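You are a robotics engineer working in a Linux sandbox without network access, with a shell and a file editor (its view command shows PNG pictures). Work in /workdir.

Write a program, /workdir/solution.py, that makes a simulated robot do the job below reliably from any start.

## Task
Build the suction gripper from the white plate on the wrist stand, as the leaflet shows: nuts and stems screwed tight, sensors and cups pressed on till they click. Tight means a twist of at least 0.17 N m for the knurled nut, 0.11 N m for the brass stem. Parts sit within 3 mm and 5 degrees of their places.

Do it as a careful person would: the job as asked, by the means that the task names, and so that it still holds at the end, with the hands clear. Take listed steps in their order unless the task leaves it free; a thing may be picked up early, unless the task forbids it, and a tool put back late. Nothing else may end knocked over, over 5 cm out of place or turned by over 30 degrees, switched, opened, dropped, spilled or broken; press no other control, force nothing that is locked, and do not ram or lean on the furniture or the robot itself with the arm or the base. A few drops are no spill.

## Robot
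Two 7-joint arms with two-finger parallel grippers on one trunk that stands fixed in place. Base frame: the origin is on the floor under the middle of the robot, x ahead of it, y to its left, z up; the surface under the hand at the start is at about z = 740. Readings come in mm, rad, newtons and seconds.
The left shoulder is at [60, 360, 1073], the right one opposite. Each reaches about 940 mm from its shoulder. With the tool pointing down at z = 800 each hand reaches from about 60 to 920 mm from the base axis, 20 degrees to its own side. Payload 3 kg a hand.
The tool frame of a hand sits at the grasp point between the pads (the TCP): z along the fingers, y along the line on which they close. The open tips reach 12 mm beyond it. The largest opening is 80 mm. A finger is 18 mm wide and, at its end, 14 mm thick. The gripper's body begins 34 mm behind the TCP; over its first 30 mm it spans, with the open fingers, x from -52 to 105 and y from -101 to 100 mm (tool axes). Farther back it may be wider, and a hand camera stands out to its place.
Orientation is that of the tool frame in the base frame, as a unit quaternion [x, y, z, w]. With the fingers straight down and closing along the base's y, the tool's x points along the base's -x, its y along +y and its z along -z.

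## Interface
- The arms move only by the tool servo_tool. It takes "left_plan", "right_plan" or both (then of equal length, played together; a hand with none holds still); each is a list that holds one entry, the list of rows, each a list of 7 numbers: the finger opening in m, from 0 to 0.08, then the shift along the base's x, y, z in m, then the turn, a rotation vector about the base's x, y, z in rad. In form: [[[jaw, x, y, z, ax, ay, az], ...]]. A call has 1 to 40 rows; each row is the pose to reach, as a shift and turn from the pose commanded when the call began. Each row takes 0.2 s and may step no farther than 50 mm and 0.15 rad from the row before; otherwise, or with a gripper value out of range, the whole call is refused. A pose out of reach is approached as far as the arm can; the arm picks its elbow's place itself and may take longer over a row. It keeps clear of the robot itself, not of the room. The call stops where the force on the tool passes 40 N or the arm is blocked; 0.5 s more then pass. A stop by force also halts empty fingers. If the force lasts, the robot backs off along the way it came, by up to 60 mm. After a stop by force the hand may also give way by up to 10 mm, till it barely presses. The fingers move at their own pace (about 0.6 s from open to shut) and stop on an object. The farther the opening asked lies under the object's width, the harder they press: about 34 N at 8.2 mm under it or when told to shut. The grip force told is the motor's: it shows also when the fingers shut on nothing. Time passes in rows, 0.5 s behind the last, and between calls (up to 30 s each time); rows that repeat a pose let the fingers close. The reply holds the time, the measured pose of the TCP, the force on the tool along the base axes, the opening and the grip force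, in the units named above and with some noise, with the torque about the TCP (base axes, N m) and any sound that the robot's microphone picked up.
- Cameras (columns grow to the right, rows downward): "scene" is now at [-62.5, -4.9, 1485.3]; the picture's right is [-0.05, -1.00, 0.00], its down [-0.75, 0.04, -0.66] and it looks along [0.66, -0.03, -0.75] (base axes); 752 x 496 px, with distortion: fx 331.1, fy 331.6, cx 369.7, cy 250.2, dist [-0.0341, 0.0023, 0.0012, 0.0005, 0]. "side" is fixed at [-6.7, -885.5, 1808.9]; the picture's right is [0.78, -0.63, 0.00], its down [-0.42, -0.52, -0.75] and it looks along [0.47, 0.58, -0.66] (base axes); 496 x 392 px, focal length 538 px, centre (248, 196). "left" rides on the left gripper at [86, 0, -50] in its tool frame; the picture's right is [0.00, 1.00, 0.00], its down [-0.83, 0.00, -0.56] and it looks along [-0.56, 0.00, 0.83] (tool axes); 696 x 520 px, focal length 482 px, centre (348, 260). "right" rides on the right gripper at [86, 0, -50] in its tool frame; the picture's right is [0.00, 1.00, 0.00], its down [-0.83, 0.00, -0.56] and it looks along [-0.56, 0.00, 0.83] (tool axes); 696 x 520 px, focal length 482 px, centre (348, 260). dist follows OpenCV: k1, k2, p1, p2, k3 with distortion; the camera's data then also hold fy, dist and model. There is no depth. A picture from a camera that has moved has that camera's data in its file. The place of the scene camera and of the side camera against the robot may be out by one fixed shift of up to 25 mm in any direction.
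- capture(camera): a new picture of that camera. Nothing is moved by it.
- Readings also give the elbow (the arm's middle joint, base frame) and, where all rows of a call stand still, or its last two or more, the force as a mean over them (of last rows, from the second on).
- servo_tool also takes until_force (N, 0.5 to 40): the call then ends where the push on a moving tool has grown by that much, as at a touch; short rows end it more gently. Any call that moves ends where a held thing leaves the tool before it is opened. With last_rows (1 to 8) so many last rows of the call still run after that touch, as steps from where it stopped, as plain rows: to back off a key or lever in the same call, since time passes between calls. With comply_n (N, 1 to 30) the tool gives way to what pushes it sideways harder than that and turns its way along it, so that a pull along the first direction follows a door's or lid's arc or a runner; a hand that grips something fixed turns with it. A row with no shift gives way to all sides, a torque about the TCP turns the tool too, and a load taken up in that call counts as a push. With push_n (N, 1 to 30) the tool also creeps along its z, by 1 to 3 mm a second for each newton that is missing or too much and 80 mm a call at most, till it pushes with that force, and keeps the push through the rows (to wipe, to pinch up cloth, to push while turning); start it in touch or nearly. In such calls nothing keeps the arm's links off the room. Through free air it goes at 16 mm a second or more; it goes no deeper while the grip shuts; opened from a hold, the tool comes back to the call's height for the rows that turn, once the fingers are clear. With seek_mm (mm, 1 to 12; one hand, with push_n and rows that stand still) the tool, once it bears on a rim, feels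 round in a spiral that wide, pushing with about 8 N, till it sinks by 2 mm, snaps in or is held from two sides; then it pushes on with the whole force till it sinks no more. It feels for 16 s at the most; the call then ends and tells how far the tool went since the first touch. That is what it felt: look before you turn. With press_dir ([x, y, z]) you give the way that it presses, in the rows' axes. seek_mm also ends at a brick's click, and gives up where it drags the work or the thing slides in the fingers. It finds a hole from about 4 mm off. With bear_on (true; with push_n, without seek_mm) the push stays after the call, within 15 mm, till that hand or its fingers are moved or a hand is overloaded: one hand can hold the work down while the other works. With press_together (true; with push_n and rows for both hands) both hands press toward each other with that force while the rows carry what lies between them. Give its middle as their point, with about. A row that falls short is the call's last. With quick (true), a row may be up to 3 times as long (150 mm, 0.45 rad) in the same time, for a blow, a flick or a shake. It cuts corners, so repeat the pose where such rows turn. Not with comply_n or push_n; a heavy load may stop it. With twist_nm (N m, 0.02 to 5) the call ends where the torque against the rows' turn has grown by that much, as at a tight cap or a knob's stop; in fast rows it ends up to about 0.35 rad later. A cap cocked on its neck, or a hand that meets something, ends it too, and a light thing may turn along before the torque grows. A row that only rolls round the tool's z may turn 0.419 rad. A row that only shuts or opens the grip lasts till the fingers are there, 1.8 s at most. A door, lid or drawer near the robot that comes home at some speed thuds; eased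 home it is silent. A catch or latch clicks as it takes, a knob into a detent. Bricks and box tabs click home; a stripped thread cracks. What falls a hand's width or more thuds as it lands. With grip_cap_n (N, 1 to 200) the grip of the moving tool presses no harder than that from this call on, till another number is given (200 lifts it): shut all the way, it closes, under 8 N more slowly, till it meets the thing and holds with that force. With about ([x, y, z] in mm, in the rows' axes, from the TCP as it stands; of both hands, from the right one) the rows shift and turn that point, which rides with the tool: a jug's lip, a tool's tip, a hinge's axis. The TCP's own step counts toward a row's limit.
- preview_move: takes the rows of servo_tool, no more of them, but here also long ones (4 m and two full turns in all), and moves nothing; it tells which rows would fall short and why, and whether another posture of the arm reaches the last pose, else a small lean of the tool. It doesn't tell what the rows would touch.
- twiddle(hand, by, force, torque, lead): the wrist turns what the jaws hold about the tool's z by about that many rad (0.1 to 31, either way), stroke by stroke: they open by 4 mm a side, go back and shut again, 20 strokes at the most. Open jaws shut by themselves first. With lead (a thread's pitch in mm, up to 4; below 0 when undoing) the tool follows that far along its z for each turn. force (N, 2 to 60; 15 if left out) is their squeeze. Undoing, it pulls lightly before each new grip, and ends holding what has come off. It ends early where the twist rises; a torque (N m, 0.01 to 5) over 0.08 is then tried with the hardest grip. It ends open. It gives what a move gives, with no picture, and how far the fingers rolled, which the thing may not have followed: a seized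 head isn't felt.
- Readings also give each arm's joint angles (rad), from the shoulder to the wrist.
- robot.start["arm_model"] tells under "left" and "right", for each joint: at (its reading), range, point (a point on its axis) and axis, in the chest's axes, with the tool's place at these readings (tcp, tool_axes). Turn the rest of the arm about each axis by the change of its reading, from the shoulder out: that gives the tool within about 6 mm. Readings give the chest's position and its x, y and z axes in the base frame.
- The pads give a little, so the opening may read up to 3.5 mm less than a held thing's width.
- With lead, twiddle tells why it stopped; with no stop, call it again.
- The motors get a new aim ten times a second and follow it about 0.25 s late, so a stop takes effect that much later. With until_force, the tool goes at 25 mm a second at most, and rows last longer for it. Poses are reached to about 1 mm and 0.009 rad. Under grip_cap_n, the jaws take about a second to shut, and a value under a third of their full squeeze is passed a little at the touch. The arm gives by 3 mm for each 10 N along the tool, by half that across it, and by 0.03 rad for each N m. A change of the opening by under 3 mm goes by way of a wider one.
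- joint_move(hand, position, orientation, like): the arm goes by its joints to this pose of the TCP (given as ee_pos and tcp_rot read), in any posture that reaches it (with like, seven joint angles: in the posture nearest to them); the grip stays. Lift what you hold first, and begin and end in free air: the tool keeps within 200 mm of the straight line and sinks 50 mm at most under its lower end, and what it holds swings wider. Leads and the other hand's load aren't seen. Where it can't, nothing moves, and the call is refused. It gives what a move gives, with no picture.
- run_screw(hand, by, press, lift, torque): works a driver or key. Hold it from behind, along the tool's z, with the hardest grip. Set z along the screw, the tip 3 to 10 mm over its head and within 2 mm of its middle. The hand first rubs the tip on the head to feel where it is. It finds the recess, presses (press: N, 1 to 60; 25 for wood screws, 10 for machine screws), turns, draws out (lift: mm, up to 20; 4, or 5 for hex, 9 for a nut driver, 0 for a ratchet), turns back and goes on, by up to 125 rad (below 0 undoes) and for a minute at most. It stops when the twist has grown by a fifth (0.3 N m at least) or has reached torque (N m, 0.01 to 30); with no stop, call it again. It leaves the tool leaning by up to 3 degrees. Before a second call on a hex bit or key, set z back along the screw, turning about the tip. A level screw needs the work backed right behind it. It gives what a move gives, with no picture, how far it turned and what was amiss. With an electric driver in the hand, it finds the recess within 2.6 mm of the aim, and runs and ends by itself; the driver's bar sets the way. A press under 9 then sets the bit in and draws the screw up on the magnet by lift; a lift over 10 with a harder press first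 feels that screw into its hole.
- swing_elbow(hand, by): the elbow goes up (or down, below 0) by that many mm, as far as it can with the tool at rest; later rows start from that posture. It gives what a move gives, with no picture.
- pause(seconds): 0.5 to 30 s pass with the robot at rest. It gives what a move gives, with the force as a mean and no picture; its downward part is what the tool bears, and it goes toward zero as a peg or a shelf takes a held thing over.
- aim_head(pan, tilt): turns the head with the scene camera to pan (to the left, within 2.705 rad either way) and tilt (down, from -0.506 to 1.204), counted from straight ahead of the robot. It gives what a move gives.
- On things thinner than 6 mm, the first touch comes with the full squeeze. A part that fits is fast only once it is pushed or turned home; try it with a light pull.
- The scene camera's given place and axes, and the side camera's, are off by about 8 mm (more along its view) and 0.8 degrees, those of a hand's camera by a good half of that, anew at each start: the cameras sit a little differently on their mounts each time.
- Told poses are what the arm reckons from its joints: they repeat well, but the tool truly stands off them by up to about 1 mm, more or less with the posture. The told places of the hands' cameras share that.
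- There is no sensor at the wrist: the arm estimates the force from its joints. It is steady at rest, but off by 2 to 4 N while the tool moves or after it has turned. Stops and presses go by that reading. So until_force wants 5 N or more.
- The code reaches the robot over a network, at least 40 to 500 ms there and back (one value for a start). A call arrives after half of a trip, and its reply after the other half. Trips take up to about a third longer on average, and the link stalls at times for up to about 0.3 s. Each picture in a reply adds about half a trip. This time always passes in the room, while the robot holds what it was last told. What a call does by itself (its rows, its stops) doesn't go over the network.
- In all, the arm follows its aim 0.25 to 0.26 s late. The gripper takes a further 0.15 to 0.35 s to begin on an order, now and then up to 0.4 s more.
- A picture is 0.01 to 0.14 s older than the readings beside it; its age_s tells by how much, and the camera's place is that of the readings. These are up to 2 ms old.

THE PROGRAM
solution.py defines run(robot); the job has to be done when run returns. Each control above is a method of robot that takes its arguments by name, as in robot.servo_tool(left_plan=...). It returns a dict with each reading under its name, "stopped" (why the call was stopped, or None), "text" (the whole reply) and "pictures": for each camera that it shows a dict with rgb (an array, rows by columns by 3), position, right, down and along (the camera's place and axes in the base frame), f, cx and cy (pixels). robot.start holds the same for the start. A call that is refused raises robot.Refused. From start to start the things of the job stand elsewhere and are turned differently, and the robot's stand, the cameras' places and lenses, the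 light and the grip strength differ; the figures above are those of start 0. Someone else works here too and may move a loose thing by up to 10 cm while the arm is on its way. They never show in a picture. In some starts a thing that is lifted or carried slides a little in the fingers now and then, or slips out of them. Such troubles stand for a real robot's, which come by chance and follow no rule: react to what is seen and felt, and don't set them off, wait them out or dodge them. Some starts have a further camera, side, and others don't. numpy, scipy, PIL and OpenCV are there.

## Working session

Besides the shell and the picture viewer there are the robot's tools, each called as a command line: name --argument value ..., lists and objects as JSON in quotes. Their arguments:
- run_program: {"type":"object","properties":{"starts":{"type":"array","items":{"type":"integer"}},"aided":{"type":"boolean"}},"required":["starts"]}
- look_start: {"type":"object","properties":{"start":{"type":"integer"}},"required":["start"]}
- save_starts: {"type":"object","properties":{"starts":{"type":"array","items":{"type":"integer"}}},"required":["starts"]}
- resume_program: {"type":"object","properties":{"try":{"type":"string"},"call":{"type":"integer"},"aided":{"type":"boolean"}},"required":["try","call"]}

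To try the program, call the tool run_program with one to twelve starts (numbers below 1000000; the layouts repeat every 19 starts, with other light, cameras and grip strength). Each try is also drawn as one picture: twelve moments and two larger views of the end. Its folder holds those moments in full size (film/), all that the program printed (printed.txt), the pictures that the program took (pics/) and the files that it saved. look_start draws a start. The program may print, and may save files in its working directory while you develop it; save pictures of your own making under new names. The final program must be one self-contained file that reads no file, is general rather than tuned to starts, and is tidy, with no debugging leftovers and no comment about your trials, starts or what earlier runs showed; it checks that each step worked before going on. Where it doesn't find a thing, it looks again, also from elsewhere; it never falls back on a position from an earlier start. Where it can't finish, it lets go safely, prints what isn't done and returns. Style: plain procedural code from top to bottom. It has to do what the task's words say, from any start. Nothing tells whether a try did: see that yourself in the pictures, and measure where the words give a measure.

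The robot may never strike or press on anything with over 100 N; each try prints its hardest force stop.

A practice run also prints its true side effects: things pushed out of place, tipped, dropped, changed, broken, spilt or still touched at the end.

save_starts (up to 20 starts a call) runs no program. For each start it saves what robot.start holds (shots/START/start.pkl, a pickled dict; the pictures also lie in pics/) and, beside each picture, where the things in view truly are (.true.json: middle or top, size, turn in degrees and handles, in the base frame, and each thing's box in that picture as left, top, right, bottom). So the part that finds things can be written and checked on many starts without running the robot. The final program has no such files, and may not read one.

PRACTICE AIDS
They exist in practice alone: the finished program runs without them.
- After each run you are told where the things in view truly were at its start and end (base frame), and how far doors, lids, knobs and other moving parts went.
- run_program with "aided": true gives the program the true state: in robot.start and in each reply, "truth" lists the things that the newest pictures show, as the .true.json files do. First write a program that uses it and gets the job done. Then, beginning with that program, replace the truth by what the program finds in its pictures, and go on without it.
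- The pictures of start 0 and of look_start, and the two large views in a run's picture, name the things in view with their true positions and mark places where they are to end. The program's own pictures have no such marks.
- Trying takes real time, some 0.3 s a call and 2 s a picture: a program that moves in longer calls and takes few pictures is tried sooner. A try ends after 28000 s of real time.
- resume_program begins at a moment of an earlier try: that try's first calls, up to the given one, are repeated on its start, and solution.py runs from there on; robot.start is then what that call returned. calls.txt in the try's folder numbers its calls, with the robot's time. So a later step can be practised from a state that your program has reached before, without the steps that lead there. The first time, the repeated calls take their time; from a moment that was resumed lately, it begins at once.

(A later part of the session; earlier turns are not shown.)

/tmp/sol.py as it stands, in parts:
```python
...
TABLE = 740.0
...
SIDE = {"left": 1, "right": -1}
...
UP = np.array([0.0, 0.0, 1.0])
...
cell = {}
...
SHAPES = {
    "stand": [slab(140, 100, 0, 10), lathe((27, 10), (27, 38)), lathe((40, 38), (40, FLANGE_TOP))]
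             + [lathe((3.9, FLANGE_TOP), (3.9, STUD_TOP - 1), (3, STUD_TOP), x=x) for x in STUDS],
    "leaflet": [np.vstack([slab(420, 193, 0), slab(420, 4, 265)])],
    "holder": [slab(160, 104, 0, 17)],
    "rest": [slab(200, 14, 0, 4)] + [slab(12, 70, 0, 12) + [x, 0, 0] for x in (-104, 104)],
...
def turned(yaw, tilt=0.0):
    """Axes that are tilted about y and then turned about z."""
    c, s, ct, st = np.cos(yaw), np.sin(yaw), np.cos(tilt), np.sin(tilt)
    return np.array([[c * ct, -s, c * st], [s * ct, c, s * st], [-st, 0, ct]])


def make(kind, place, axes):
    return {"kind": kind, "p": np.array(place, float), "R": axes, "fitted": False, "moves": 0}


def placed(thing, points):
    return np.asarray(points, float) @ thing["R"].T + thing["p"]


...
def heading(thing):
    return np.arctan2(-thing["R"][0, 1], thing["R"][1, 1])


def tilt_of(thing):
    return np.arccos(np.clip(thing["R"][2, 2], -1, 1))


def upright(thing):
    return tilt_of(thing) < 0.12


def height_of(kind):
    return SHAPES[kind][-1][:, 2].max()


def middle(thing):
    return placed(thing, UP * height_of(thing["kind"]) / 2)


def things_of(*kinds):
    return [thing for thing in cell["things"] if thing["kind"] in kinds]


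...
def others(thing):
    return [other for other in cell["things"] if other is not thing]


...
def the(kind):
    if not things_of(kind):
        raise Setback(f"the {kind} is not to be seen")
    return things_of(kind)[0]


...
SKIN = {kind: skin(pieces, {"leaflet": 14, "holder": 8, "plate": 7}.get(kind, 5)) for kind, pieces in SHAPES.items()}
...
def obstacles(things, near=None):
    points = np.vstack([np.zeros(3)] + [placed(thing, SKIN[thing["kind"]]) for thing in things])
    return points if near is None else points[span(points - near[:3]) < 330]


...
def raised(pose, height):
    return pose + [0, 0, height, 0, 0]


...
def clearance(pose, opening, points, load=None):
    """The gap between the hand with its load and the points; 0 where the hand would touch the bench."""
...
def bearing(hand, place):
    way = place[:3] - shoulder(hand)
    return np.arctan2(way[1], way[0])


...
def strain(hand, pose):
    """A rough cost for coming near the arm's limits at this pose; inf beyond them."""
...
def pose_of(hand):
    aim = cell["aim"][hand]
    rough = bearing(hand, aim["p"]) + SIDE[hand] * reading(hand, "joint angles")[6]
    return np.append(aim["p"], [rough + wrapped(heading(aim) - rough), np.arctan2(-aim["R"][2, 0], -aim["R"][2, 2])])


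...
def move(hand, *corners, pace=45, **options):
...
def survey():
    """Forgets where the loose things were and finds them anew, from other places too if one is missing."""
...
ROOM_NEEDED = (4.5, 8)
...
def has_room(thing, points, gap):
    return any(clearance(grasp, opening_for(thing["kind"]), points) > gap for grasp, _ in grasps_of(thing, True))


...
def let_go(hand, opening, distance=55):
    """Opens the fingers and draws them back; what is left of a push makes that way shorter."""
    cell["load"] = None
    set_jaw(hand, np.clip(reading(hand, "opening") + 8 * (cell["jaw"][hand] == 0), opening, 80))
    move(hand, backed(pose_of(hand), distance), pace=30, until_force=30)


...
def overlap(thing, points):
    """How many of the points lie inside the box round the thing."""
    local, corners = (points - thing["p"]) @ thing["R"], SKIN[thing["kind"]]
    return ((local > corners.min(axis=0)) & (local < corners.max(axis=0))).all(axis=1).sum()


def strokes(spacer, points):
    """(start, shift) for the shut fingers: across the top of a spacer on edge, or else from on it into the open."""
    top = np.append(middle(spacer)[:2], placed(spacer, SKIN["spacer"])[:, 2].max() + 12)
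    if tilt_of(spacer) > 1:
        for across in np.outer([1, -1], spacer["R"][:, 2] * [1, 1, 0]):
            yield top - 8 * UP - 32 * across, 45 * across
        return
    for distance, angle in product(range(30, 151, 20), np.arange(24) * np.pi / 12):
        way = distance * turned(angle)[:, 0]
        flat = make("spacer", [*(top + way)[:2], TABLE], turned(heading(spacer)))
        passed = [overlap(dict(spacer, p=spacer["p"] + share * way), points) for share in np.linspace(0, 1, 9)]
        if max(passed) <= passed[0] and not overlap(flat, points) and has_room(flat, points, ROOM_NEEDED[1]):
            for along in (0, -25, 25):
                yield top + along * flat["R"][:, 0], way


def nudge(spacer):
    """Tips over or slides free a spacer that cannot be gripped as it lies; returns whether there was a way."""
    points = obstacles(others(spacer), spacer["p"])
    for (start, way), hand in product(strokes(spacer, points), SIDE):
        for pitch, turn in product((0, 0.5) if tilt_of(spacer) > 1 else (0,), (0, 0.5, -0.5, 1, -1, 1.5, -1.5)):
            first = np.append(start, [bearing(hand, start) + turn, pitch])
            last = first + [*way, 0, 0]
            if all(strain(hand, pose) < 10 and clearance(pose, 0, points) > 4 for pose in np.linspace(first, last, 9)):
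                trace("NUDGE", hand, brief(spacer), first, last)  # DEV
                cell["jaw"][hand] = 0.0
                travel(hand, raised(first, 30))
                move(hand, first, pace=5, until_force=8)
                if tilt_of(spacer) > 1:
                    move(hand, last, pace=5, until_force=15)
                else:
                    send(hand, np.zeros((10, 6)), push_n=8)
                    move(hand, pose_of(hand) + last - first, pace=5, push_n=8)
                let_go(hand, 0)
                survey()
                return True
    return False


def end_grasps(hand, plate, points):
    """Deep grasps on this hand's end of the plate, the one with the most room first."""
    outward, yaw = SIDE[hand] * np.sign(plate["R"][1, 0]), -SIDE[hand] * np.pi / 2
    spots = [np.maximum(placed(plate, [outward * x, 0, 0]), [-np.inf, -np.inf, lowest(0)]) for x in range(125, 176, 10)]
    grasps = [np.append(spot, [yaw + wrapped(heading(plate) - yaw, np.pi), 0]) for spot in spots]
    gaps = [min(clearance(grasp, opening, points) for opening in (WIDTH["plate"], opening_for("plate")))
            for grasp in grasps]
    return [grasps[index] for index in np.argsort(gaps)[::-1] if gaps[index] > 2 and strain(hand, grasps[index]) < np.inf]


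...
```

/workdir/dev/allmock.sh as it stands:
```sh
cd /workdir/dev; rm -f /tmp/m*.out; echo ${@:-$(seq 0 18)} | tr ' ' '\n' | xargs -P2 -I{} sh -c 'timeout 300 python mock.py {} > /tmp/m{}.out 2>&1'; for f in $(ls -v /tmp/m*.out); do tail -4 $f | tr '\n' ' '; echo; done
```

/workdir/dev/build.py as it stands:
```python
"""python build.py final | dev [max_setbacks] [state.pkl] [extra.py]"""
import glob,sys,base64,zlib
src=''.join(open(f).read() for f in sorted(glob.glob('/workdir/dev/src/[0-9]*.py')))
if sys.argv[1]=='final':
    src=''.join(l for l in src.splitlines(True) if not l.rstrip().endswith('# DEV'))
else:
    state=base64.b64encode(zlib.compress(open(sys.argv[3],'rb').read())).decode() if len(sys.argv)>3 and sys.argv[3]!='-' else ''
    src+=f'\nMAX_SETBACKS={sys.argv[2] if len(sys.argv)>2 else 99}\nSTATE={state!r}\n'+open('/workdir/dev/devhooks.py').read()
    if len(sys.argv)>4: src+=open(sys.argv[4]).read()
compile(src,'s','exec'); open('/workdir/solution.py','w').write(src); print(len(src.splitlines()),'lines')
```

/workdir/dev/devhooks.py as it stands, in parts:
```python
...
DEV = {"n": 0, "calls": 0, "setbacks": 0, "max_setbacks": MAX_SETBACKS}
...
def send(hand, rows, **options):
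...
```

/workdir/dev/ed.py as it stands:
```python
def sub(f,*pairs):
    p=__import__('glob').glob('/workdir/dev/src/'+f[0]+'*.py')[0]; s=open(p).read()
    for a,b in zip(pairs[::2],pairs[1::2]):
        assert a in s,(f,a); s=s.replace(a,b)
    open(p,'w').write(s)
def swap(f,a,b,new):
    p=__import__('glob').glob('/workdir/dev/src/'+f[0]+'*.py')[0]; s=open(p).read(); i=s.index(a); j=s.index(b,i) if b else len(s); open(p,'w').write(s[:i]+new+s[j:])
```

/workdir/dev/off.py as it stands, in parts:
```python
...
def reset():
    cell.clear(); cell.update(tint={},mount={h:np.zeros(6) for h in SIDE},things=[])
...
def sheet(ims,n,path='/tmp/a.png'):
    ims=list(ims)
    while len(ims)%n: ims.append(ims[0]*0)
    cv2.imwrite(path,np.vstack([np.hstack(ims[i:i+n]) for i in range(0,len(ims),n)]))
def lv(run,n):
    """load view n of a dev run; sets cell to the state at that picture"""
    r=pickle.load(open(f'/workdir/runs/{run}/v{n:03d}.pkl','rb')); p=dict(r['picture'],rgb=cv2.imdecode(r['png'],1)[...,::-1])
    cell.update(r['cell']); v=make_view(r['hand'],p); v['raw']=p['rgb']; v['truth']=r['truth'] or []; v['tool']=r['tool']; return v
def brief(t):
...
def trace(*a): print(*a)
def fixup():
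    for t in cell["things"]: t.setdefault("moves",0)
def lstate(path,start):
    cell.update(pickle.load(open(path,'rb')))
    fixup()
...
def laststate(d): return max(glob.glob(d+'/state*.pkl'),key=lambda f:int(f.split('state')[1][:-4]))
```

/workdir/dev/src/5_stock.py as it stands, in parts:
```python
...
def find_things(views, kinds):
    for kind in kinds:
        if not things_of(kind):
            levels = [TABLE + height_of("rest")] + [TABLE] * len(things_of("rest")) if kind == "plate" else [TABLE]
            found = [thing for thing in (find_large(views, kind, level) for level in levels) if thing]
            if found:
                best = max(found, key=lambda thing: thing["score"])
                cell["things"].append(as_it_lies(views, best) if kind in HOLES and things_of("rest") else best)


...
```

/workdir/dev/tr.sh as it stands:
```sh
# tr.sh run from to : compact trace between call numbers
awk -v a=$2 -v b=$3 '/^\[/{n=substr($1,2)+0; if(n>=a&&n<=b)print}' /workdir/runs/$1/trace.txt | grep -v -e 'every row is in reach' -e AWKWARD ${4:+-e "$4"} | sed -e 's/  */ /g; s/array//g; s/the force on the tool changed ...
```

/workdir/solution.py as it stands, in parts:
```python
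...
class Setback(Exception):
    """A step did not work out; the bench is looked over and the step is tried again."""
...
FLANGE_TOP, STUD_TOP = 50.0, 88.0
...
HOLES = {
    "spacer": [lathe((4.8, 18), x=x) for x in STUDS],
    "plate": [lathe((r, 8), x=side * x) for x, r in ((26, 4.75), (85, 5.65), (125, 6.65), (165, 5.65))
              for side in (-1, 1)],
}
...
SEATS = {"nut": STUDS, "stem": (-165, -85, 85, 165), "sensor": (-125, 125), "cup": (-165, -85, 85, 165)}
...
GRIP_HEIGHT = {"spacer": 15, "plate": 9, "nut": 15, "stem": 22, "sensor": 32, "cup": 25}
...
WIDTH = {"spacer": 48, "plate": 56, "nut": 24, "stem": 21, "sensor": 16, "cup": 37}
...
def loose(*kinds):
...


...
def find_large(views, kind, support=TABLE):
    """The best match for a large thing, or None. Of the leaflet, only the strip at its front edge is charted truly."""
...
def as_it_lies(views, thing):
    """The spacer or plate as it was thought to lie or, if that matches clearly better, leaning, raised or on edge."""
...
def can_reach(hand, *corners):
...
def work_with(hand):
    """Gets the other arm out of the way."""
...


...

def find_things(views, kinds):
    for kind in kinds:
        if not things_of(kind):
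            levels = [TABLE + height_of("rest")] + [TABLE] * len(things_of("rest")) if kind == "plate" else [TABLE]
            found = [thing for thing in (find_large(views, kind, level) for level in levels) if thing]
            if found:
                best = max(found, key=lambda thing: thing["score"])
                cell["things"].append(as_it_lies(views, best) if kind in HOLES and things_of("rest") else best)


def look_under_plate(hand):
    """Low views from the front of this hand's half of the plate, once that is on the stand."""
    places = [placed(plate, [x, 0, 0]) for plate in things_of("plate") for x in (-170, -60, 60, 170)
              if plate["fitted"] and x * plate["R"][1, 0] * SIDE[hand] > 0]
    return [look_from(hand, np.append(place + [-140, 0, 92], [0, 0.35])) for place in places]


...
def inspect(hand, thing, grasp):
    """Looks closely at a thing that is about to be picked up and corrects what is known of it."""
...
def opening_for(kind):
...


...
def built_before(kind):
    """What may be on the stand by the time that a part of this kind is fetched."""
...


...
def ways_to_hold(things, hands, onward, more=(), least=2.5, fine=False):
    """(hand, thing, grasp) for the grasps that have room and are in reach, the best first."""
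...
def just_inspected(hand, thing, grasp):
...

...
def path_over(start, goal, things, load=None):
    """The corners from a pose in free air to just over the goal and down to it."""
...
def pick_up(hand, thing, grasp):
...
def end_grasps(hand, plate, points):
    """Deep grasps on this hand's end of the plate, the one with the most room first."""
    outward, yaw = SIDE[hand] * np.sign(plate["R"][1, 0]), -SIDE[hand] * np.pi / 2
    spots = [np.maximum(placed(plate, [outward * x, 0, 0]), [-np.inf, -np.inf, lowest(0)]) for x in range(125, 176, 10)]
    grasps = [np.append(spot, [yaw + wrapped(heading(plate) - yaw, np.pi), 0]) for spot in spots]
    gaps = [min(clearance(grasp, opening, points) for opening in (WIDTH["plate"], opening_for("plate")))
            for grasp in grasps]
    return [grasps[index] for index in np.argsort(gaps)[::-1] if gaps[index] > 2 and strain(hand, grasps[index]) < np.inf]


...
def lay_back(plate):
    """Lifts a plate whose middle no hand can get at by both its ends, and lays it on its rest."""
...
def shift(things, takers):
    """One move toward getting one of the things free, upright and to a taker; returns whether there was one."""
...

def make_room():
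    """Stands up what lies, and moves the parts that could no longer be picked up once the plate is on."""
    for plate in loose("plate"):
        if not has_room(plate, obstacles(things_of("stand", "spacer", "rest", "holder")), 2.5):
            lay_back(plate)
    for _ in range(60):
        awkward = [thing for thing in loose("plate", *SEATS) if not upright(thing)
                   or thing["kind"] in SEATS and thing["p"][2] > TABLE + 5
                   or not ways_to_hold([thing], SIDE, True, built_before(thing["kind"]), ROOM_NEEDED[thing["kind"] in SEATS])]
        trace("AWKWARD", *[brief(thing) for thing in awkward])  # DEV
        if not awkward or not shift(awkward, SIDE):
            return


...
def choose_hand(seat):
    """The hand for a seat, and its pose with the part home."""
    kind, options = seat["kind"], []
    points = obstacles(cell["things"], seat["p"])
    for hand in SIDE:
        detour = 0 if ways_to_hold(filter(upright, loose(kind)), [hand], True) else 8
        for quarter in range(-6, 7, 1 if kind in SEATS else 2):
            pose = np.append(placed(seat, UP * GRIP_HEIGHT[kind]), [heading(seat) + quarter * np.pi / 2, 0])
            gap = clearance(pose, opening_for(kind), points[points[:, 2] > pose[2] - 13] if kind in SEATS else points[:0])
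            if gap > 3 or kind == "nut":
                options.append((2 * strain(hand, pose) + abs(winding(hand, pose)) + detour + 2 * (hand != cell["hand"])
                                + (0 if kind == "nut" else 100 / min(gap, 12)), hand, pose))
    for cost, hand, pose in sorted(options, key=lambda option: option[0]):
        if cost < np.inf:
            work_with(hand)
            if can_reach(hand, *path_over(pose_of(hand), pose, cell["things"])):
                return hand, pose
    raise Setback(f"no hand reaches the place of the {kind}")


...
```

```bash
cd /workdir/dev; cat > t33.py <<'E'
exec(open('off.py').read())
ims=[]
for s in (20,37,24,29):
    run=f'023_start{s}'
    reset(); lstate(laststate('/workdir/runs/'+run), s%19)
    print(run,[brief(t) for t in things_of('spacer','plate','stand','leaflet','rest','holder')])
    im=np.full((500,500,3),255,np.uint8); c=the('stand')['p']
    for t in cell['things']:
        for piece in SHAPES[t['kind']]:
            P=placed(t,piece); q=np.stack([250-(P[:,1]-c[1]),250-(P[:,0]-c[0])],1).astype(np.int32)
            cv2.polylines(im,[cv2.convexHull(q)],True,(255,0,0) if t['kind']=='spacer' else (0,0,0),1)
    ims.append(im)
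sheet(ims,2)
E
python t33.py
```

```text
023_start20 ['stand(661.1,-50.0,740.0 y90.2 t0 s0.89)', 'leaflet(935.0,-16.6,740.0 y98.7 t0 s0.85)', 'rest(536.0,-11.0,740.0 y87.9 t0 s0.00)', 'plate(535.6,-10.8,752.6 y88.0 t0 s0.85)', 'holder(640.6,255.2,740.0 y90.2 t0 s0.91)', 'spacer(763.9,-18.9,740.7 y95.0 t0 s0.88)']
023_start37 ['stand(659.8,-49.2,740.0 y90.0 t0 s0.86)', 'leaflet(920.9,21.6,740.0 y77.4 t0 s0.85)', 'rest(519.4,-49.3,740.0 y90.0 t0 s0.00)', 'plate(517.5,-49.1,752.6 y89.3 t0 s0.87)', 'holder(639.6,255.8,740.0 y90.1 t0 s0.90)', 'spacer(772.4,-4.9,739.7 y92.3 t0 s0.85)']
023_start24 ['stand(660.5,-49.5,740.0 y90.0 t0 s0.88)', 'leaflet(920.0,-71.4,740.0 y92.2 t0 s0.82)', 'rest(538.1,-89.1,740.0 y84.9 t0 s0.00)', 'plate(531.8,-88.4,752.4 y84.8 t0 s0.87)', 'holder(640.6,255.7,740.0 y90.1 t0 s0.89)', 'spacer(585.3,-13.3,751.4 y89.7 t26 s0.87)']
023_start29 ['stand(710.4,-100.1,740.0 y90.3 t0 s0.87)', 'leaflet(992.2,-49.7,740.0 y93.6 t0 s0.85)', 'rest(608.3,-175.2,740.0 y95.9 t0 s0.00)', 'plate(591.5,-179.0,752.1 y96.2 t0 s0.85)', 'holder(690.9,204.8,740.0 y89.8 t0 s0.88)', 'spacer(614.9,-109.8,759.1 y107.0 t23 s0.82)']
```

View /tmp/a.png

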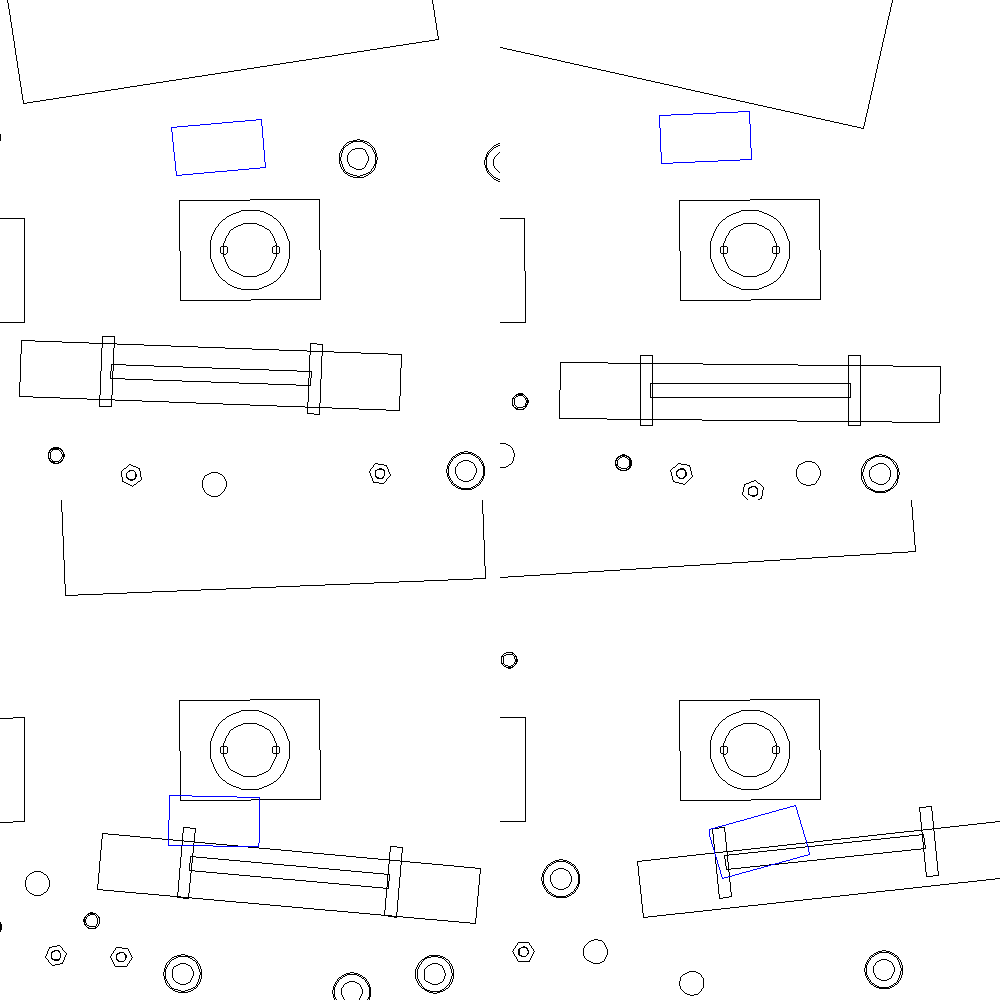

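```bash
cd /workdir/dev; cp -r src /tmp/src_023; cat > /tmp/e.py <<'E'
from ed import *
swap('6','def strokes(','def end_grasps(','''def strokes(spacer, points):
    """(start, shift, turn) for the shut fingers: across the top of a spacer on edge, or from on it into the open."""
    top = np.append(middle(spacer)[:2], placed(spacer, SKIN["spacer"])[:, 2].max() + 12)
    if tilt_of(spacer) > 1:
        for across in np.outer([1, -1], spacer["R"][:, 2] * [1, 1, 0]):
            yield top - 8 * UP - 32 * across, 45 * across, 0
        return
    high = points[points[:, 2] > spacer["p"][2] + (0 if upright(spacer) else 12)]
    for turn, distance, angle in product((0, 0.7, -0.7, 1.3, -1.3), range(30, 171, 20), np.arange(24) * np.pi / 12):
        way = distance * turned(angle)[:, 0]
        flat = make("spacer", [*(top + way)[:2], TABLE], turned(heading(spacer) + turn))
        passed = [overlap(make("spacer", spacer["p"] + share * way, turned(share * turn) @ spacer["R"]), high)
                  for share in np.linspace(0, 1, 9)]
        if max(passed) <= passed[0] and not overlap(flat, points) and has_room(flat, points, ROOM_NEEDED[1]):
            for along in [0] if turn else (0, -25, 25):
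                yield top + along * flat["R"][:, 0], way, turn


def nudge(spacer):
    """Tips over or slides free a spacer that cannot be gripped as it lies; returns whether there was a way."""
    points, on_edge = obstacles(others(spacer), spacer["p"]), tilt_of(spacer) > 1
    for start, way, turn in strokes(spacer, points):
        for hand, pitch, yaw in product(SIDE, (0, 0.5) if on_edge else [0], sorted(np.arange(-7, 8) / 4, key=abs)):
            first = np.append(start, [bearing(hand, start) + yaw, pitch])
            last = first + [*way, turn, 0]
            if all(strain(hand, pose) < 10 and clearance(pose, 0, points) > 4 for pose in np.linspace(first, last, 9)):
                trace("NUDGE", hand, brief(spacer), first, last)  # DEV
                cell["jaw"][hand] = 0.0
                travel(hand, raised(first, 30))
                move(hand, first, pace=5, until_force=8)
                if on_edge:
                    move(hand, last, pace=5, until_force=15)
                else:
                    send(hand, np.zeros((10, 6)), push_n=8)
                    move(hand, pose_of(hand) + last - first, pace=5, push_n=8)
                let_go(hand, 0)
                survey()
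                return True
    return False


''')
E
PYTHONPATH=. python /tmp/e.py; cat > t34.py <<'E'
exec(open('off.py').read())
class Stop(Exception): pass
def travel(*a,**k): raise Stop()
for s in (20,37,24,29):
    run=f'023_start{s}'
    reset(); lstate(laststate('/workdir/runs/'+run), s%19); t0=time.time()
    try: print(run,nudge(the('spacer')))
    except Stop: pass
    print(time.time()-t0)
E
python t34.py
```

```text
023_start20 False
11.879454374313354
023_start37 False
7.336947441101074
NUDGE left spacer(585.3,-13.3,751.4 y89.7 t26 s0.87) [589.31 -13.61 790.65  -0.61   0.  ] [644.31  81.65 790.65  -0.61   0.  ]
0.1762404441833496
NUDGE left spacer(614.9,-109.8,759.1 y107.0 t23 s0.82) [ 618.4  -109.47  799.09   -0.7     0.  ] [ 488.4  -109.47  799.09   -0.7     0.  ]
0.3126983642578125
```

```bash
cd /workdir/dev; cat > t35.py <<'E'
exec(open('off.py').read())
for s in (20,37):
    run=f'023_start{s}'
    reset(); lstate(laststate('/workdir/runs/'+run), s%19); sp=the('spacer'); points=obstacles(others(sp),sp['p'])
    S=list(strokes(sp,points)); print(len(S),[(w[:2].round(),t) for _,w,t in S][:30])
    start=np.append(middle(sp)[:2],770)
    for hand in SIDE:
      for pitch in (0,0.3,-0.3):
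        print(hand,pitch,[(round(float(f[3]),2),round(float(strain(hand,f)),0),round(float(clearance(f,0,points)))) for f in [np.append(start,[bearing(hand,start)+y,pitch]) for y in np.arange(-10,11,2)/4]])
    print([(brief(t)) for t in things_of('leaflet')], SHAPES['leaflet'])
E
python t35.py; ls ../runs/023_start20/film
```

```text
37 [(array([-28., 106.]), 0), (array([-28., 106.]), 0), (array([-28., 106.]), 0), (array([-34., 126.]), 0), (array([-34., 126.]), 0), (array([-34., 126.]), 0), (array([-39., 145.]), 0), (array([-39., 145.]), 0), (array([-39., 145.]), 0), (array([ -0., -70.]), 0.7), (array([-28., 106.]), 0.7), (array([-34., 126.]), 0.7), (array([-65., 113.]), 0.7), (array([-75., 130.]), 0.7), (array([-8., 29.]), -0.7), (array([-34., 126.]), -0.7), (array([21., 21.]), 1.3), (array([15., 26.]), 1.3), (array([ 8., 29.]), 1.3), (array([ 0., 30.]), 1.3), (array([13., 48.]), 1.3), (array([ 0., 50.]), 1.3), (array([ 0., 70.]), 1.3), (array([ 0., 90.]), 1.3), (array([-23.,  87.]), 1.3), (array([  0., 110.]), 1.3), (array([-28., 106.]), 1.3), (array([-34., 126.]), 1.3), (array([-65., 113.]), 1.3), (array([-75., 130.]), 1.3)]
left 0 [(-2.99, inf, 0), (-2.49, inf, 1), (-1.99, inf, 4), (-1.49, inf, 0), (-0.99, inf, 1), (-0.49, inf, 15), (0.01, inf, 0), (0.51, inf, 5), (1.01, inf, 8), (1.51, inf, 0), (2.01, inf, 0)]
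left 0.3 [(-2.99, inf, 0), (-2.49, inf, 0), (-1.99, inf, 0), (-1.49, 8.0, 0), (-0.99, 6.0, 0), (-0.49, 5.0, 5), (0.01, 6.0, 0), (0.51, 8.0, 0), (1.01, inf, 3), (1.51, inf, 0), (2.01, inf, 0)]
left -0.3 [(-2.99, 7.0, 5), (-2.49, 10.0, 4), (-1.99, inf, 0), (-1.49, inf, 0), (-0.99, inf, 0), (-0.49, inf, 0), (0.01, inf, 16), (0.51, inf, 2), (1.01, inf, 0), (1.51, inf, 0), (2.01, inf, 0)]
right 0 [(-2.05, inf, 3), (-1.55, inf, 0), (-1.05, 13.0, 0), (-0.55, 10.0, 11), (-0.05, 10.0, 0), (0.45, 10.0, 5), (0.95, 10.0, 8), (1.45, 10.0, 0), (1.95, 10.0, 0), (2.45, 10.0, 7), (2.95, 10.0, 0)]
right 0.3 [(-2.05, inf, 0), (-1.55, inf, 0), (-1.05, 13.0, 0), (-0.55, 6.0, 2), (-0.05, 3.0, 0), (0.45, 3.0, 0), (0.95, 3.0, 5), (1.45, 6.0, 0), (1.95, 10.0, 0), (2.45, inf, 0), (2.95, inf, 0)]
right -0.3 [(-2.05, inf, 0), (-1.55, inf, 0), (-1.05, inf, 0), (-0.55, inf, 0), (-0.05, inf, 12), (0.45, inf, 7), (0.95, inf, 0), (1.45, inf, 0), (1.95, inf, 0), (2.45, 7.0, 5), (2.95, 4.0, 6)]
['leaflet(935.0,-16.6,740.0 y98.7 t0 s0.85)'] [array([[-210. ,  -96.5,    0. ],
       [-210. ,   96.5,    0. ],
       [ 210. ,  -96.5,    0. ],
       [ 210. ,   96.5,    0. ],
       [-210. ,   -2. ,  265. ],
       [-210. ,    2. ,  265. ],
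       [ 210. ,   -2. ,  265. ],
       [ 210. ,    2. ,  265. ]])]
63 [(array([-35.,  61.]), 0), (array([-35.,  61.]), 0), (array([-35.,  61.]), 0), (array([-45.,  78.]), 0), (array([-45.,  78.]), 0), (array([-45.,  78.]), 0), (array([-28., 106.]), 0), (array([-28., 106.]), 0), (array([-28., 106.]), 0), (array([-34., 126.]), 0), (array([-34., 126.]), 0), (array([-34., 126.]), 0), (array([-39., 145.]), 0), (array([-39., 145.]), 0), (array([-39., 145.]), 0), (array([-75., 130.]), 0), (array([-75., 130.]), 0), (array([-75., 130.]), 0), (array([-44., 164.]), 0), (array([-44., 164.]), 0), (array([-44., 164.]), 0), (array([-18.,  68.]), 0.7), (array([-23.,  87.]), 0.7), (array([  0., 110.]), 0.7), (array([-28., 106.]), 0.7), (array([-55.,  95.]), 0.7), (array([  0., 130.]), 0.7), (array([-34., 126.]), 0.7), (array([-65., 113.]), 0.7), (array([  0., 150.]), 0.7)]
left 0 [(-2.97, inf, 0), (-2.47, inf, 0), (-1.97, inf, 0), (-1.47, inf, 0), (-0.97, inf, 0), (-0.47, inf, 11), (0.03, inf, 0), (0.53, inf, 0), (1.03, inf, 0), (1.53, inf, 0), (2.03, inf, 0)]
left 0.3 [(-2.97, inf, 0), (-2.47, inf, 0), (-1.97, inf, 0), (-1.47, 9.0, 0), (-0.97, 6.0, 0), (-0.47, 6.0, 8), (0.03, 6.0, 0), (0.53, 9.0, 0), (1.03, inf, 0), (1.53, inf, 0), (2.03, inf, 0)]
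left -0.3 [(-2.97, 7.0, 0), (-2.47, 10.0, 0), (-1.97, inf, 0), (-1.47, inf, 0), (-0.97, inf, 0), (-0.47, inf, 0), (0.03, inf, 0), (0.53, inf, 0), (1.03, inf, 0), (1.53, inf, 0), (2.03, inf, 0)]
right 0 [(-2.04, inf, 0), (-1.54, inf, 0), (-1.04, inf, 0), (-0.54, inf, 7), (-0.04, inf, 0), (0.46, inf, 0), (0.96, inf, 0), (1.46, inf, 0), (1.96, inf, 0), (2.46, inf, 0), (2.96, inf, 0)]
right 0.3 [(-2.04, inf, 0), (-1.54, inf, 0), (-1.04, inf, 0), (-0.54, 8.0, 5), (-0.04, 6.0, 0), (0.46, 5.0, 0), (0.96, 6.0, 0), (1.46, 8.0, 0), (1.96, inf, 0), (2.46, inf, 0), (2.96, inf, 0)]
right -0.3 [(-2.04, inf, 0), (-1.54, inf, 0), (-1.04, inf, 0), (-0.54, inf, 0), (-0.04, inf, 0), (0.46, inf, 0), (0.96, inf, 0), (1.46, inf, 0), (1.96, inf, 0), (2.46, 9.0, 0), (2.96, 6.0, 0)]
['leaflet(920.9,21.6,740.0 y77.4 t0 s0.85)'] [array([[-210. ,  -96.5,    0. ],
       [-210. ,   96.5,    0. ],
       [ 210. ,  -96.5,    0. ],
       [ 210. ,   96.5,    0. ],
       [-210. ,   -2. ,  265. ],
       [-210. ,    2. ,  265. ],
       [ 210. ,   -2. ,  265. ],
       [ 210. ,    2. ,  265. ]])]
00_0s.png
01_40s.png
02_86s.png
03_122s.png
04_180s.png
05_259s.png
06_360s.png
07_498s.png
08_696s.png
09_817s.png
10_961s.png
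11_1077s.png
```

```bash
cd /workdir/dev; cat > /tmp/e.py <<'E'
from ed import *
swap('6','def strokes(','def end_grasps(','''def strokes(spacer, points):
    """(start, shift) for the shut fingers: across the top of a spacer on edge, or else from on it into the open."""
    top = np.append(middle(spacer)[:2], placed(spacer, SKIN["spacer"])[:, 2].max() + 12)
    if tilt_of(spacer) > 1:
        for across in np.outer([1, -1], spacer["R"][:, 2] * [1, 1, 0]):
            yield top - 8 * UP - 32 * across, 45 * across
        return
    high = points[points[:, 2] > spacer["p"][2] + (0 if upright(spacer) else 12)]
    for distance, angle in product(range(30, 171, 20), np.arange(24) * np.pi / 12):
        way = distance * turned(angle)[:, 0]
        flat = make("spacer", [*(top + way)[:2], TABLE], turned(heading(spacer)))
        passed = [overlap(dict(spacer, p=spacer["p"] + share * way), high) for share in np.linspace(0, 1, 9)]
        if max(passed) <= passed[0] and not overlap(flat, points) and has_room(flat, points, ROOM_NEEDED[1]):
            for along in (0, -25, 25):
                yield top + along * flat["R"][:, 0], way


def nudge(spacer):
    """Tips over or slides free a spacer that cannot be gripped as it lies; returns whether there was a way."""
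    points = obstacles(others(spacer), spacer["p"])
    for start, way in strokes(spacer, points):
        for pitch, hand, turn in product((0, 0.15, 0.3, 0.5), SIDE, sorted(np.arange(-6, 7) / 4, key=abs)):
            first = np.append(start, [bearing(hand, start) + turn, pitch])
            last = first + [*way, 0, 0]
            if all(strain(hand, pose) < 10 and clearance(pose, 0, points) > 4 for pose in np.linspace(first, last, 9)):
                trace("NUDGE", hand, brief(spacer), first, last)  # DEV
                cell["jaw"][hand] = 0.0
                travel(hand, raised(first, 30))
                move(hand, first, pace=5, until_force=8)
                if tilt_of(spacer) > 1:
                    move(hand, last, pace=5, until_force=15)
                else:
                    send(hand, np.zeros((10, 6)), push_n=8, press_dir=[0, 0, -1])
                    move(hand, pose_of(hand) + last - first, pace=5, push_n=8, press_dir=[0, 0, -1])
                let_go(hand, 0)
                survey()
                return True
    return False


''')
sub('5','''            levels = [TABLE + height_of("rest")] + [TABLE] * len(things_of("rest")) if kind == "plate" else [TABLE]
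''','''            levels = [TABLE + height_of("rest")] + [TABLE] * len(things_of("rest")) if kind == "plate" else [TABLE]
''')
E
PYTHONPATH=. python /tmp/e.py; python t34.py; W=250 bash tr.sh 023_start34 515 585 | grep -v "^\[[0-9]* [0-9]*s p[0-9]*\] [LR] " | cut -c1-300
```

```text
NUDGE left spacer(763.9,-18.9,740.7 y95.0 t0 s0.88) [763.9  -18.87 770.73  -0.24   0.15] [735.43  87.38 770.73  -0.24   0.15]
3.099264144897461
NUDGE left spacer(772.4,-4.9,739.7 y92.3 t0 s0.85) [772.38  -4.95 769.74  -0.22   0.15] [737.38  55.67 769.74  -0.22   0.15]
1.6049771308898926
NUDGE left spacer(585.3,-13.3,751.4 y89.7 t26 s0.87) [589.31 -13.61 790.65  -0.61   0.  ] [644.31  81.65 790.65  -0.61   0.  ]
0.18806195259094238
NUDGE left spacer(614.9,-109.8,759.1 y107.0 t23 s0.82) [ 618.4  -109.47  799.09   -0.7     0.  ] [ 488.4  -109.47  799.09   -0.7     0.  ]
0.31505632400512695
[517 810s p135] lies ('spacer(696.0,-175.8,740.4 y143.4 t0 s0.73)', np.float64(0.94)) ('spacer(696.0,-175.6,740.5 y143.5 t1 s0.73)', np.float64(0.78)) ('spacer(714.9,-204.9,761.4 y-46.6 t103 s0.73)', np.float64(0.1))
[517 810s p135] INSPECT right spacer(697.5,-176.3,738.9 y143.3 t0 s0.73) -> spacer(696.0,-175.8,740.4 y143.4 t0 s0.73) last view 0.73 [0.1 -0.2 -0.]
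[521 816s p135] GRASP right spacer(696.0,-175.8,740.4 y143.4 t0 s0.73) [696.01 -175.82 755.35 -0.64 0.] load [-0.27 0. 14.85] opening 47.7
[523 822s p135] PRACTICE DROP spacer 18 22 [711.9 -0.8 865.6] bring_over>bring_over>travel>move
[524 824s p135] SETBACK the spacer has slipped out of the fingers @ run>fit_part>bring_over>bring_over>travel>move>send>send
[532 833s p137] ON SEAT spacer(712.0,-0.1,830.3 y85.2 t0 s0.08) off [1.08 0. 40.28]
[557 867s p149] lies ('plate(589.4,13.2,751.0 y86.5 t0 s0.85)', np.float64(0.91)) ('plate(589.4,13.2,751.0 y86.5 t1 s0.85)', np.float64(0.76))
[557 867s p149] SURVEY stand(711.7,-0.4,740.0 y90.0 t0 s0.85) leaflet(956.7,113.4,740.0 y92.8 t0 s0.85) rest(605.9,12.8,740.0 y86.2 t0 s0.00) plate(589.4,13.2,751.0 y86.5 t0 s0.85) holder(690.3,305.4,740.0 y90.2 t0 s0.90) nut(474.5,-143.5,740.0 y-0.0
[582 914s p161] lies ('plate(588.9,13.1,751.9 y86.5 t0 s0.85)', np.float64(0.93)) ('plate(588.9,13.1,751.9 y86.5 t0 s0.85)', np.float64(0.78))
[582 914s p161] SURVEY stand(711.7,-0.4,740.0 y90.0 t0 s0.85) leaflet(956.7,113.4,740.0 y92.8 t0 s0.85) rest(605.9,12.8,740.0 y86.2 t0 s0.00) plate(588.9,13.1,751.9 y86.5 t0 s0.85) holder(690.4,304.9,740.0 y90.1 t0 s0.89) nut(474.2,-142.9,740.0 y0.0 
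[582 914s p161] STEP ('spacer', 0) cpu 156
[585 934s p161] UNWOUND right [-0.56 0.18 0. 1.71 -0. 1.25 -0.56] [0.28 -0.7 -0.79 2.62 -0.53 1.12 -0.12] 
```

```bash
cd /workdir/dev; cat > t36.py <<'E'
exec(open('off.py').read())
reset()
ims=[cv2.resize(lv('023_start34',n)['raw'][...,::-1],None,fx=.75,fy=.75) for n in (136,137)]
sheet(ims,2)
E
python t36.py
```

```text
(no output)
```

View /tmp/a.png

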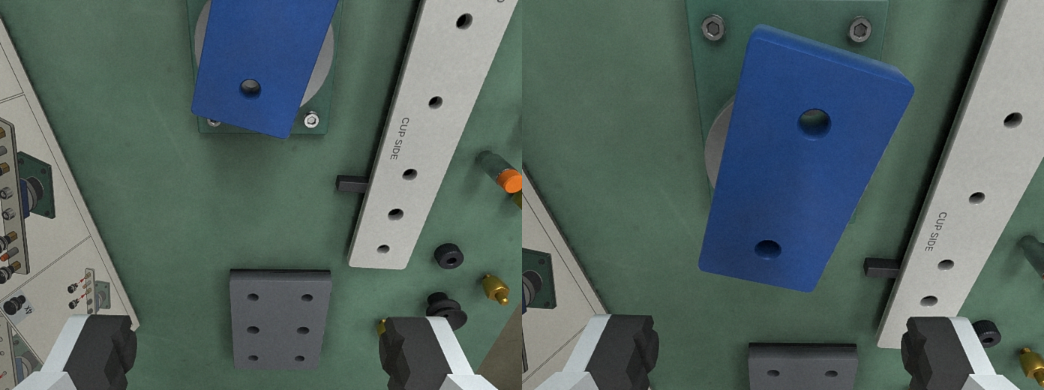

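```bash
cd /workdir/dev; cat > /tmp/e.py <<'E'
from ed import *
swap('5','def find_things(','def look_under_plate(','''def find_things(views, kinds):
    """Adds the large things that are not known. After a setback, the spacer or plate may lie even on the studs."""
    for kind in (kind for kind in kinds if not things_of(kind)):
        astray = kind in HOLES and things_of("rest")
        levels = {height_of("rest") * (kind == "plate"), *((0, STUD_TOP) if astray else ())}
        found = [thing for thing in (find_large(views, kind, TABLE + level) for level in levels) if thing]
        if found:
            best = max(found, key=lambda thing: thing["score"])
            cell["things"].append(as_it_lies(views, best) if astray else best)


''')
E
PYTHONPATH=. python /tmp/e.py; cat > t37.py <<'E'
exec(open('off.py').read())
for run,n in (('023_start34',149),('023_start20',165),('023_start24',128),('023_start29',126)):
    reset(); lstate(laststate('/workdir/runs/'+run), int(run.split('start')[1])%19)
    vs=[lv(run,i) for i in range(n-11,n+1)]; fixup(); t0=time.time()
    cell["things"] = [thing for thing in cell["things"] if thing["fitted"]]
    find_things(vs, ("plate", "holder", "stand", "leaflet", "spacer"))
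    sp=the('spacer'); print(run,brief(sp),brief(the('plate')),len(ways_to_hold([sp],SIDE,True)),time.time()-t0)
E
python t37.py | grep -v lies; python build.py final; awk 'length>120{print FILENAME": "FNR": "$0}' ../solution.py; python -m pyflakes ../solution.py 2>&1 | head; python - <<'E'
import re,ast
s=open('/workdir/solution.py').read(); t=ast.parse(s)
names=[n.name for n in t.body if isinstance(n,(ast.FunctionDef,ast.ClassDef))]+[x.id for n in t.body if isinstance(n,ast.Assign) for tt in n.targets for x in ast.walk(tt) if isinstance(x,ast.Name)]
used=[x.id for x in ast.walk(t) if isinstance(x,ast.Name) and isinstance(x.ctx,ast.Load)]
print([n for n in names if n not in used])
print([n.name for n in t.body if isinstance(n,ast.FunctionDef) and not ast.get_docstring(n)])
E
```

```text
023_start34 spacer(711.2,-22.2,828.0 y73.9 t0 s0.84) plate(589.4,13.2,751.0 y86.5 t0 s0.85) 15 5.269799470901489
023_start20 spacer(764.2,-19.0,740.4 y95.0 t0 s0.88) plate(748.5,-649.0,828.0 y-0.2 t0 s0.86) 0 5.271568059921265
023_start24 spacer(585.3,-13.7,750.9 y89.7 t27 s0.87) plate(531.8,-88.6,752.0 y84.8 t0 s0.86) 0 5.210577487945557
023_start29 spacer(615.1,-109.9,758.9 y107.1 t23 s0.82) plate(591.6,-179.2,752.0 y96.2 t0 s0.84) 0 5.256059646606445
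1618 lines
../solution.py: 330:         share = np.mean((abs(offsets - slopes @ step) < np.maximum(1.2, 0.45 * widths / max(reach, 1))) & (strengths > 0.3))
../solution.py: 629:     return 2.2 + max(floor + 12 * np.cos(pitch) + 9 * abs(np.sin(pitch)), TABLE - 52 * np.sin(pitch) - 35 * np.cos(pitch))
../solution.py: 710:     cell["aim"][hand] = make("tool", now["p"] + trust * shift, Rotation.from_rotvec(trust * turn).as_matrix() @ now["R"])
../solution.py: 829: # Places (x, y, yaw) high over the bench from which the left hand surveys it, in two rounds; the right hand mirrors them.
../solution.py: 1115:     slack = [0.05, 1, 3, 0.002, 0.004, 0] if kind in HOLES else [0.3, 1, 3, 0.002, 0.004, 0.1 if kind == "stem" else 0.01]
../solution.py: 1277:     return [grasps[index] for index in np.argsort(gaps)[::-1] if gaps[index] > 2 and strain(hand, grasps[index]) < np.inf]
../solution.py: 1345:                    or not ways_to_hold([thing], SIDE, True, built_before(thing["kind"]), ROOM_NEEDED[thing["kind"] in SEATS])]
../solution.py: 1358:         way = next((way for way in ways[:12] if can_reach(hand, *path_over(pose_of(hand), way[2], cell["things"]))), None)
../solution.py: 1380:             gap = clearance(pose, opening_for(kind), points[points[:, 2] > pose[2] - 13] if kind in SEATS else points[:0])
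../solution.py: 1594:                 load=None, seat=None, part=None, inspected=(None, None, None), mount={hand: np.zeros(6) for hand in SIDE},
python3.13: No module named pyflakes
['run']
['slab', 'make', 'placed', 'carried_by', 'heading', 'tilt_of', 'upright', 'height_of', 'middle', 'things_of', 'loose', 'others', 'missing', 'the', 'wrapped', 'span', 'ramp', 'project', 'pixels_per_mm', 'in_sight', 'sample', 'within', 'silhouette', 'grown', 'on_chart', 'footprint', 'find_bench', 'obstacles', 'tool_at', 'raised', 'shoulder', 'bearing', 'reading', 'tool_of', 'pose_of', 'rows_to', 'as_plan', 'move', 'set_jaw', 'can_reach', 'park', 'travel', 'look_from', 'opening_for', 'has_room', 'just_inspected', 'pick_up', 'put_down', 'look_at_seat', 'height_over', 'squared', 'clicked', 'run']
```

```bash
cd /workdir/dev; cat > /tmp/e.py <<'E'
from ed import *
swap('5','def find_things(','def look_under_plate(','''def find_things(views, kinds):
    """Adds the large things that are not known. A dropped plate may lie off its rest, and a spacer on the studs."""
    for kind in [kind for kind in kinds if not things_of(kind)]:
        astray = kind in HOLES and bool(things_of("rest"))
        levels = ([height_of("rest"), 0] if kind == "plate" else [0, STUD_TOP])[:1 + astray]
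        found = [thing for thing in (find_large(views, kind, TABLE + level) for level in levels) if thing]
        if found:
            best = max(found, key=lambda thing: thing["score"])
            cell["things"].append(as_it_lies(views, best) if astray else best)


''')
sub('2','''        share = np.mean((abs(offsets - slopes @ step) < np.maximum(1.2, 0.45 * widths / max(reach, 1))) & (strengths > 0.3))
''','''        near = abs(offsets - slopes @ step) < np.maximum(1.2, 0.45 * widths / max(reach, 1))
        share = np.mean(near & (strengths > 0.3))
''')
sub('4','''    return 2.2 + max(floor + 12 * np.cos(pitch) + 9 * abs(np.sin(pitch)), TABLE - 52 * np.sin(pitch) - 35 * np.cos(pitch))
''','''    sine, cosine = np.sin(pitch), np.cos(pitch)
    return 2.2 + max(floor + 12 * cosine + 9 * abs(sine), TABLE - 52 * sine - 35 * cosine)
''','''    cell["aim"][hand] = make("tool", now["p"] + trust * shift, Rotation.from_rotvec(trust * turn).as_matrix() @ now["R"])
''','''    axes = Rotation.from_rotvec(trust * turn).as_matrix() @ now["R"]
    cell["aim"][hand] = make("tool", now["p"] + trust * shift, axes)
''')
sub('5','''# Places (x, y, yaw) high over the bench from which the left hand surveys it, in two rounds; the right hand mirrors them.''',
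'''# Places (x, y, yaw) from which the left hand surveys the bench, in two rounds; the right hand mirrors them.''')
sub('6','''    slack = [0.05, 1, 3, 0.002, 0.004, 0] if kind in HOLES else [0.3, 1, 3, 0.002, 0.004, 0.1 if kind == "stem" else 0.01]
''','''    slide, turn = (0.05, 0) if kind in HOLES else (0.3, 0.1 if kind == "stem" else 0.01)
    slack = [slide, 1, 3, 0.002, 0.004, turn]
''','''    gaps = [min(clearance(grasp, opening, points) for opening in (WIDTH["plate"], opening_for("plate")))
            for grasp in grasps]
    return [grasps[index] for index in np.argsort(gaps)[::-1] if gaps[index] > 2 and strain(hand, grasps[index]) < np.inf]
''','''    grasps = [grasp for grasp in grasps if strain(hand, grasp) < np.inf]
    gaps = [min(clearance(grasp, opening, points) for opening in (WIDTH["plate"], opening_for("plate")))
            for grasp in grasps]
    return [grasps[index] for index in np.argsort(gaps)[::-1] if gaps[index] > 2]
''')
swap('6','def make_room(',None,'''def is_awkward(thing):
    """Whether a part lies, stands on something, or could no longer be picked up when its turn comes."""
    small = thing["kind"] in SEATS
    return (not upright(thing) or small and thing["p"][2] > TABLE + 5
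            or not ways_to_hold([thing], SIDE, True, built_before(thing["kind"]), ROOM_NEEDED[small]))


def make_room():
    """Stands up what lies, and moves the parts that could no longer be picked up once the plate is on."""
    for plate in loose("plate"):
        if not has_room(plate, obstacles(things_of("stand", "spacer", "rest", "holder")), 2.5):
            lay_back(plate)
    for _ in range(60):
        awkward = list(filter(is_awkward, loose("plate", *SEATS)))
        trace("AWKWARD", *[brief(thing) for thing in awkward])  # DEV
        if not awkward or not shift(awkward, SIDE):
            return


def fetch(hand, kind):
    """Ends with a part of this kind upright in this hand."""
    for _ in range(14):
        if not loose(kind):
            raise Setback(f"no loose {kind} is to be seen")
        ways = ways_to_hold(filter(upright, loose(kind)), [hand], True)[:12]
        if ways:
            work_with(hand)
        way = next((way for way in ways if can_reach(hand, *path_over(pose_of(hand), way[2], cell["things"]))), None)
        if way and just_inspected(*way):
            return pick_up(*way)
        if way:
            inspect(*way)
        elif not shift(loose(kind), [hand]):
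            break
    raise Setback(f"no {kind} can be picked up")


''')
sub('7','''    points = obstacles(cell["things"], seat["p"])
    for hand in SIDE:''','''    points = obstacles(cell["things"] if kind in SEATS else [], seat["p"])
    points = points[points[:, 2] > seat["p"][2] + GRIP_HEIGHT[kind] - 13]
    for hand in SIDE:''',
'''points[points[:, 2] > pose[2] - 13] if kind in SEATS else points[:0])''','points)',
'''                load=None, seat=None, part=None, inspected=(None, None, None), mount={hand: np.zeros(6) for hand in SIDE},
                offsets={hand: [] for hand in SIDE}, jaw={hand: 80.0 for hand in SIDE})''',
'''                load=None, seat=None, part=None, inspected=(None, None, None), jaw={hand: 80.0 for hand in SIDE},
                mount={hand: np.zeros(6) for hand in SIDE}, offsets={hand: [] for hand in SIDE})''')
E
PYTHONPATH=. python /tmp/e.py; python t37.py | grep -v lies; python build.py final; awk 'length>120{print FILENAME": "FNR": "$0}' ../solution.py; bash allmock.sh 1 3 5 6 14 18
```

```text
023_start34 spacer(711.2,-22.2,828.0 y73.9 t0 s0.84) plate(589.4,13.2,751.0 y86.5 t0 s0.85) 15 4.758128643035889
023_start20 spacer(764.2,-19.0,740.4 y95.0 t0 s0.88) plate(535.9,-10.6,752.3 y88.1 t0 s0.85) 0 4.5947699546813965
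023_start24 spacer(585.3,-13.7,750.9 y89.7 t27 s0.87) plate(531.8,-88.6,752.0 y84.8 t0 s0.86) 0 4.497899055480957
023_start29 spacer(615.1,-109.9,758.9 y107.1 t23 s0.82) plate(591.6,-179.2,752.0 y96.2 t0 s0.84) 0 4.310527563095093
1629 lines
The suction gripper is built. time 1118.999999999999 calls 751 pictures 142 setbacks 0 1 worst gap 3.2 puts 4 cpu 61 
The suction gripper is built. time 1135.399999999999 calls 787 pictures 148 setbacks 0 3 worst gap 3.2 puts 6 cpu 70 
The suction gripper is built. time 1137.7999999999984 calls 785 pictures 148 setbacks 0 5 worst gap 3.2 puts 6 cpu 71 
The suction gripper is built. time 1129.3999999999985 calls 782 pictures 151 setbacks 0 6 worst gap 3.3 puts 7 cpu 79 
The suction gripper is built. time 1162.1999999999982 calls 809 pictures 154 setbacks 0 14 worst gap 3.3 puts 8 cpu 83 
The suction gripper is built. time 1157.7999999999981 calls 826 pictures 156 setbacks 0 18 worst gap 3.2 puts 8 cpu 107 
```

```bash
cd /workdir/dev; python build.py dev 40
```

```text
1743 lines
```

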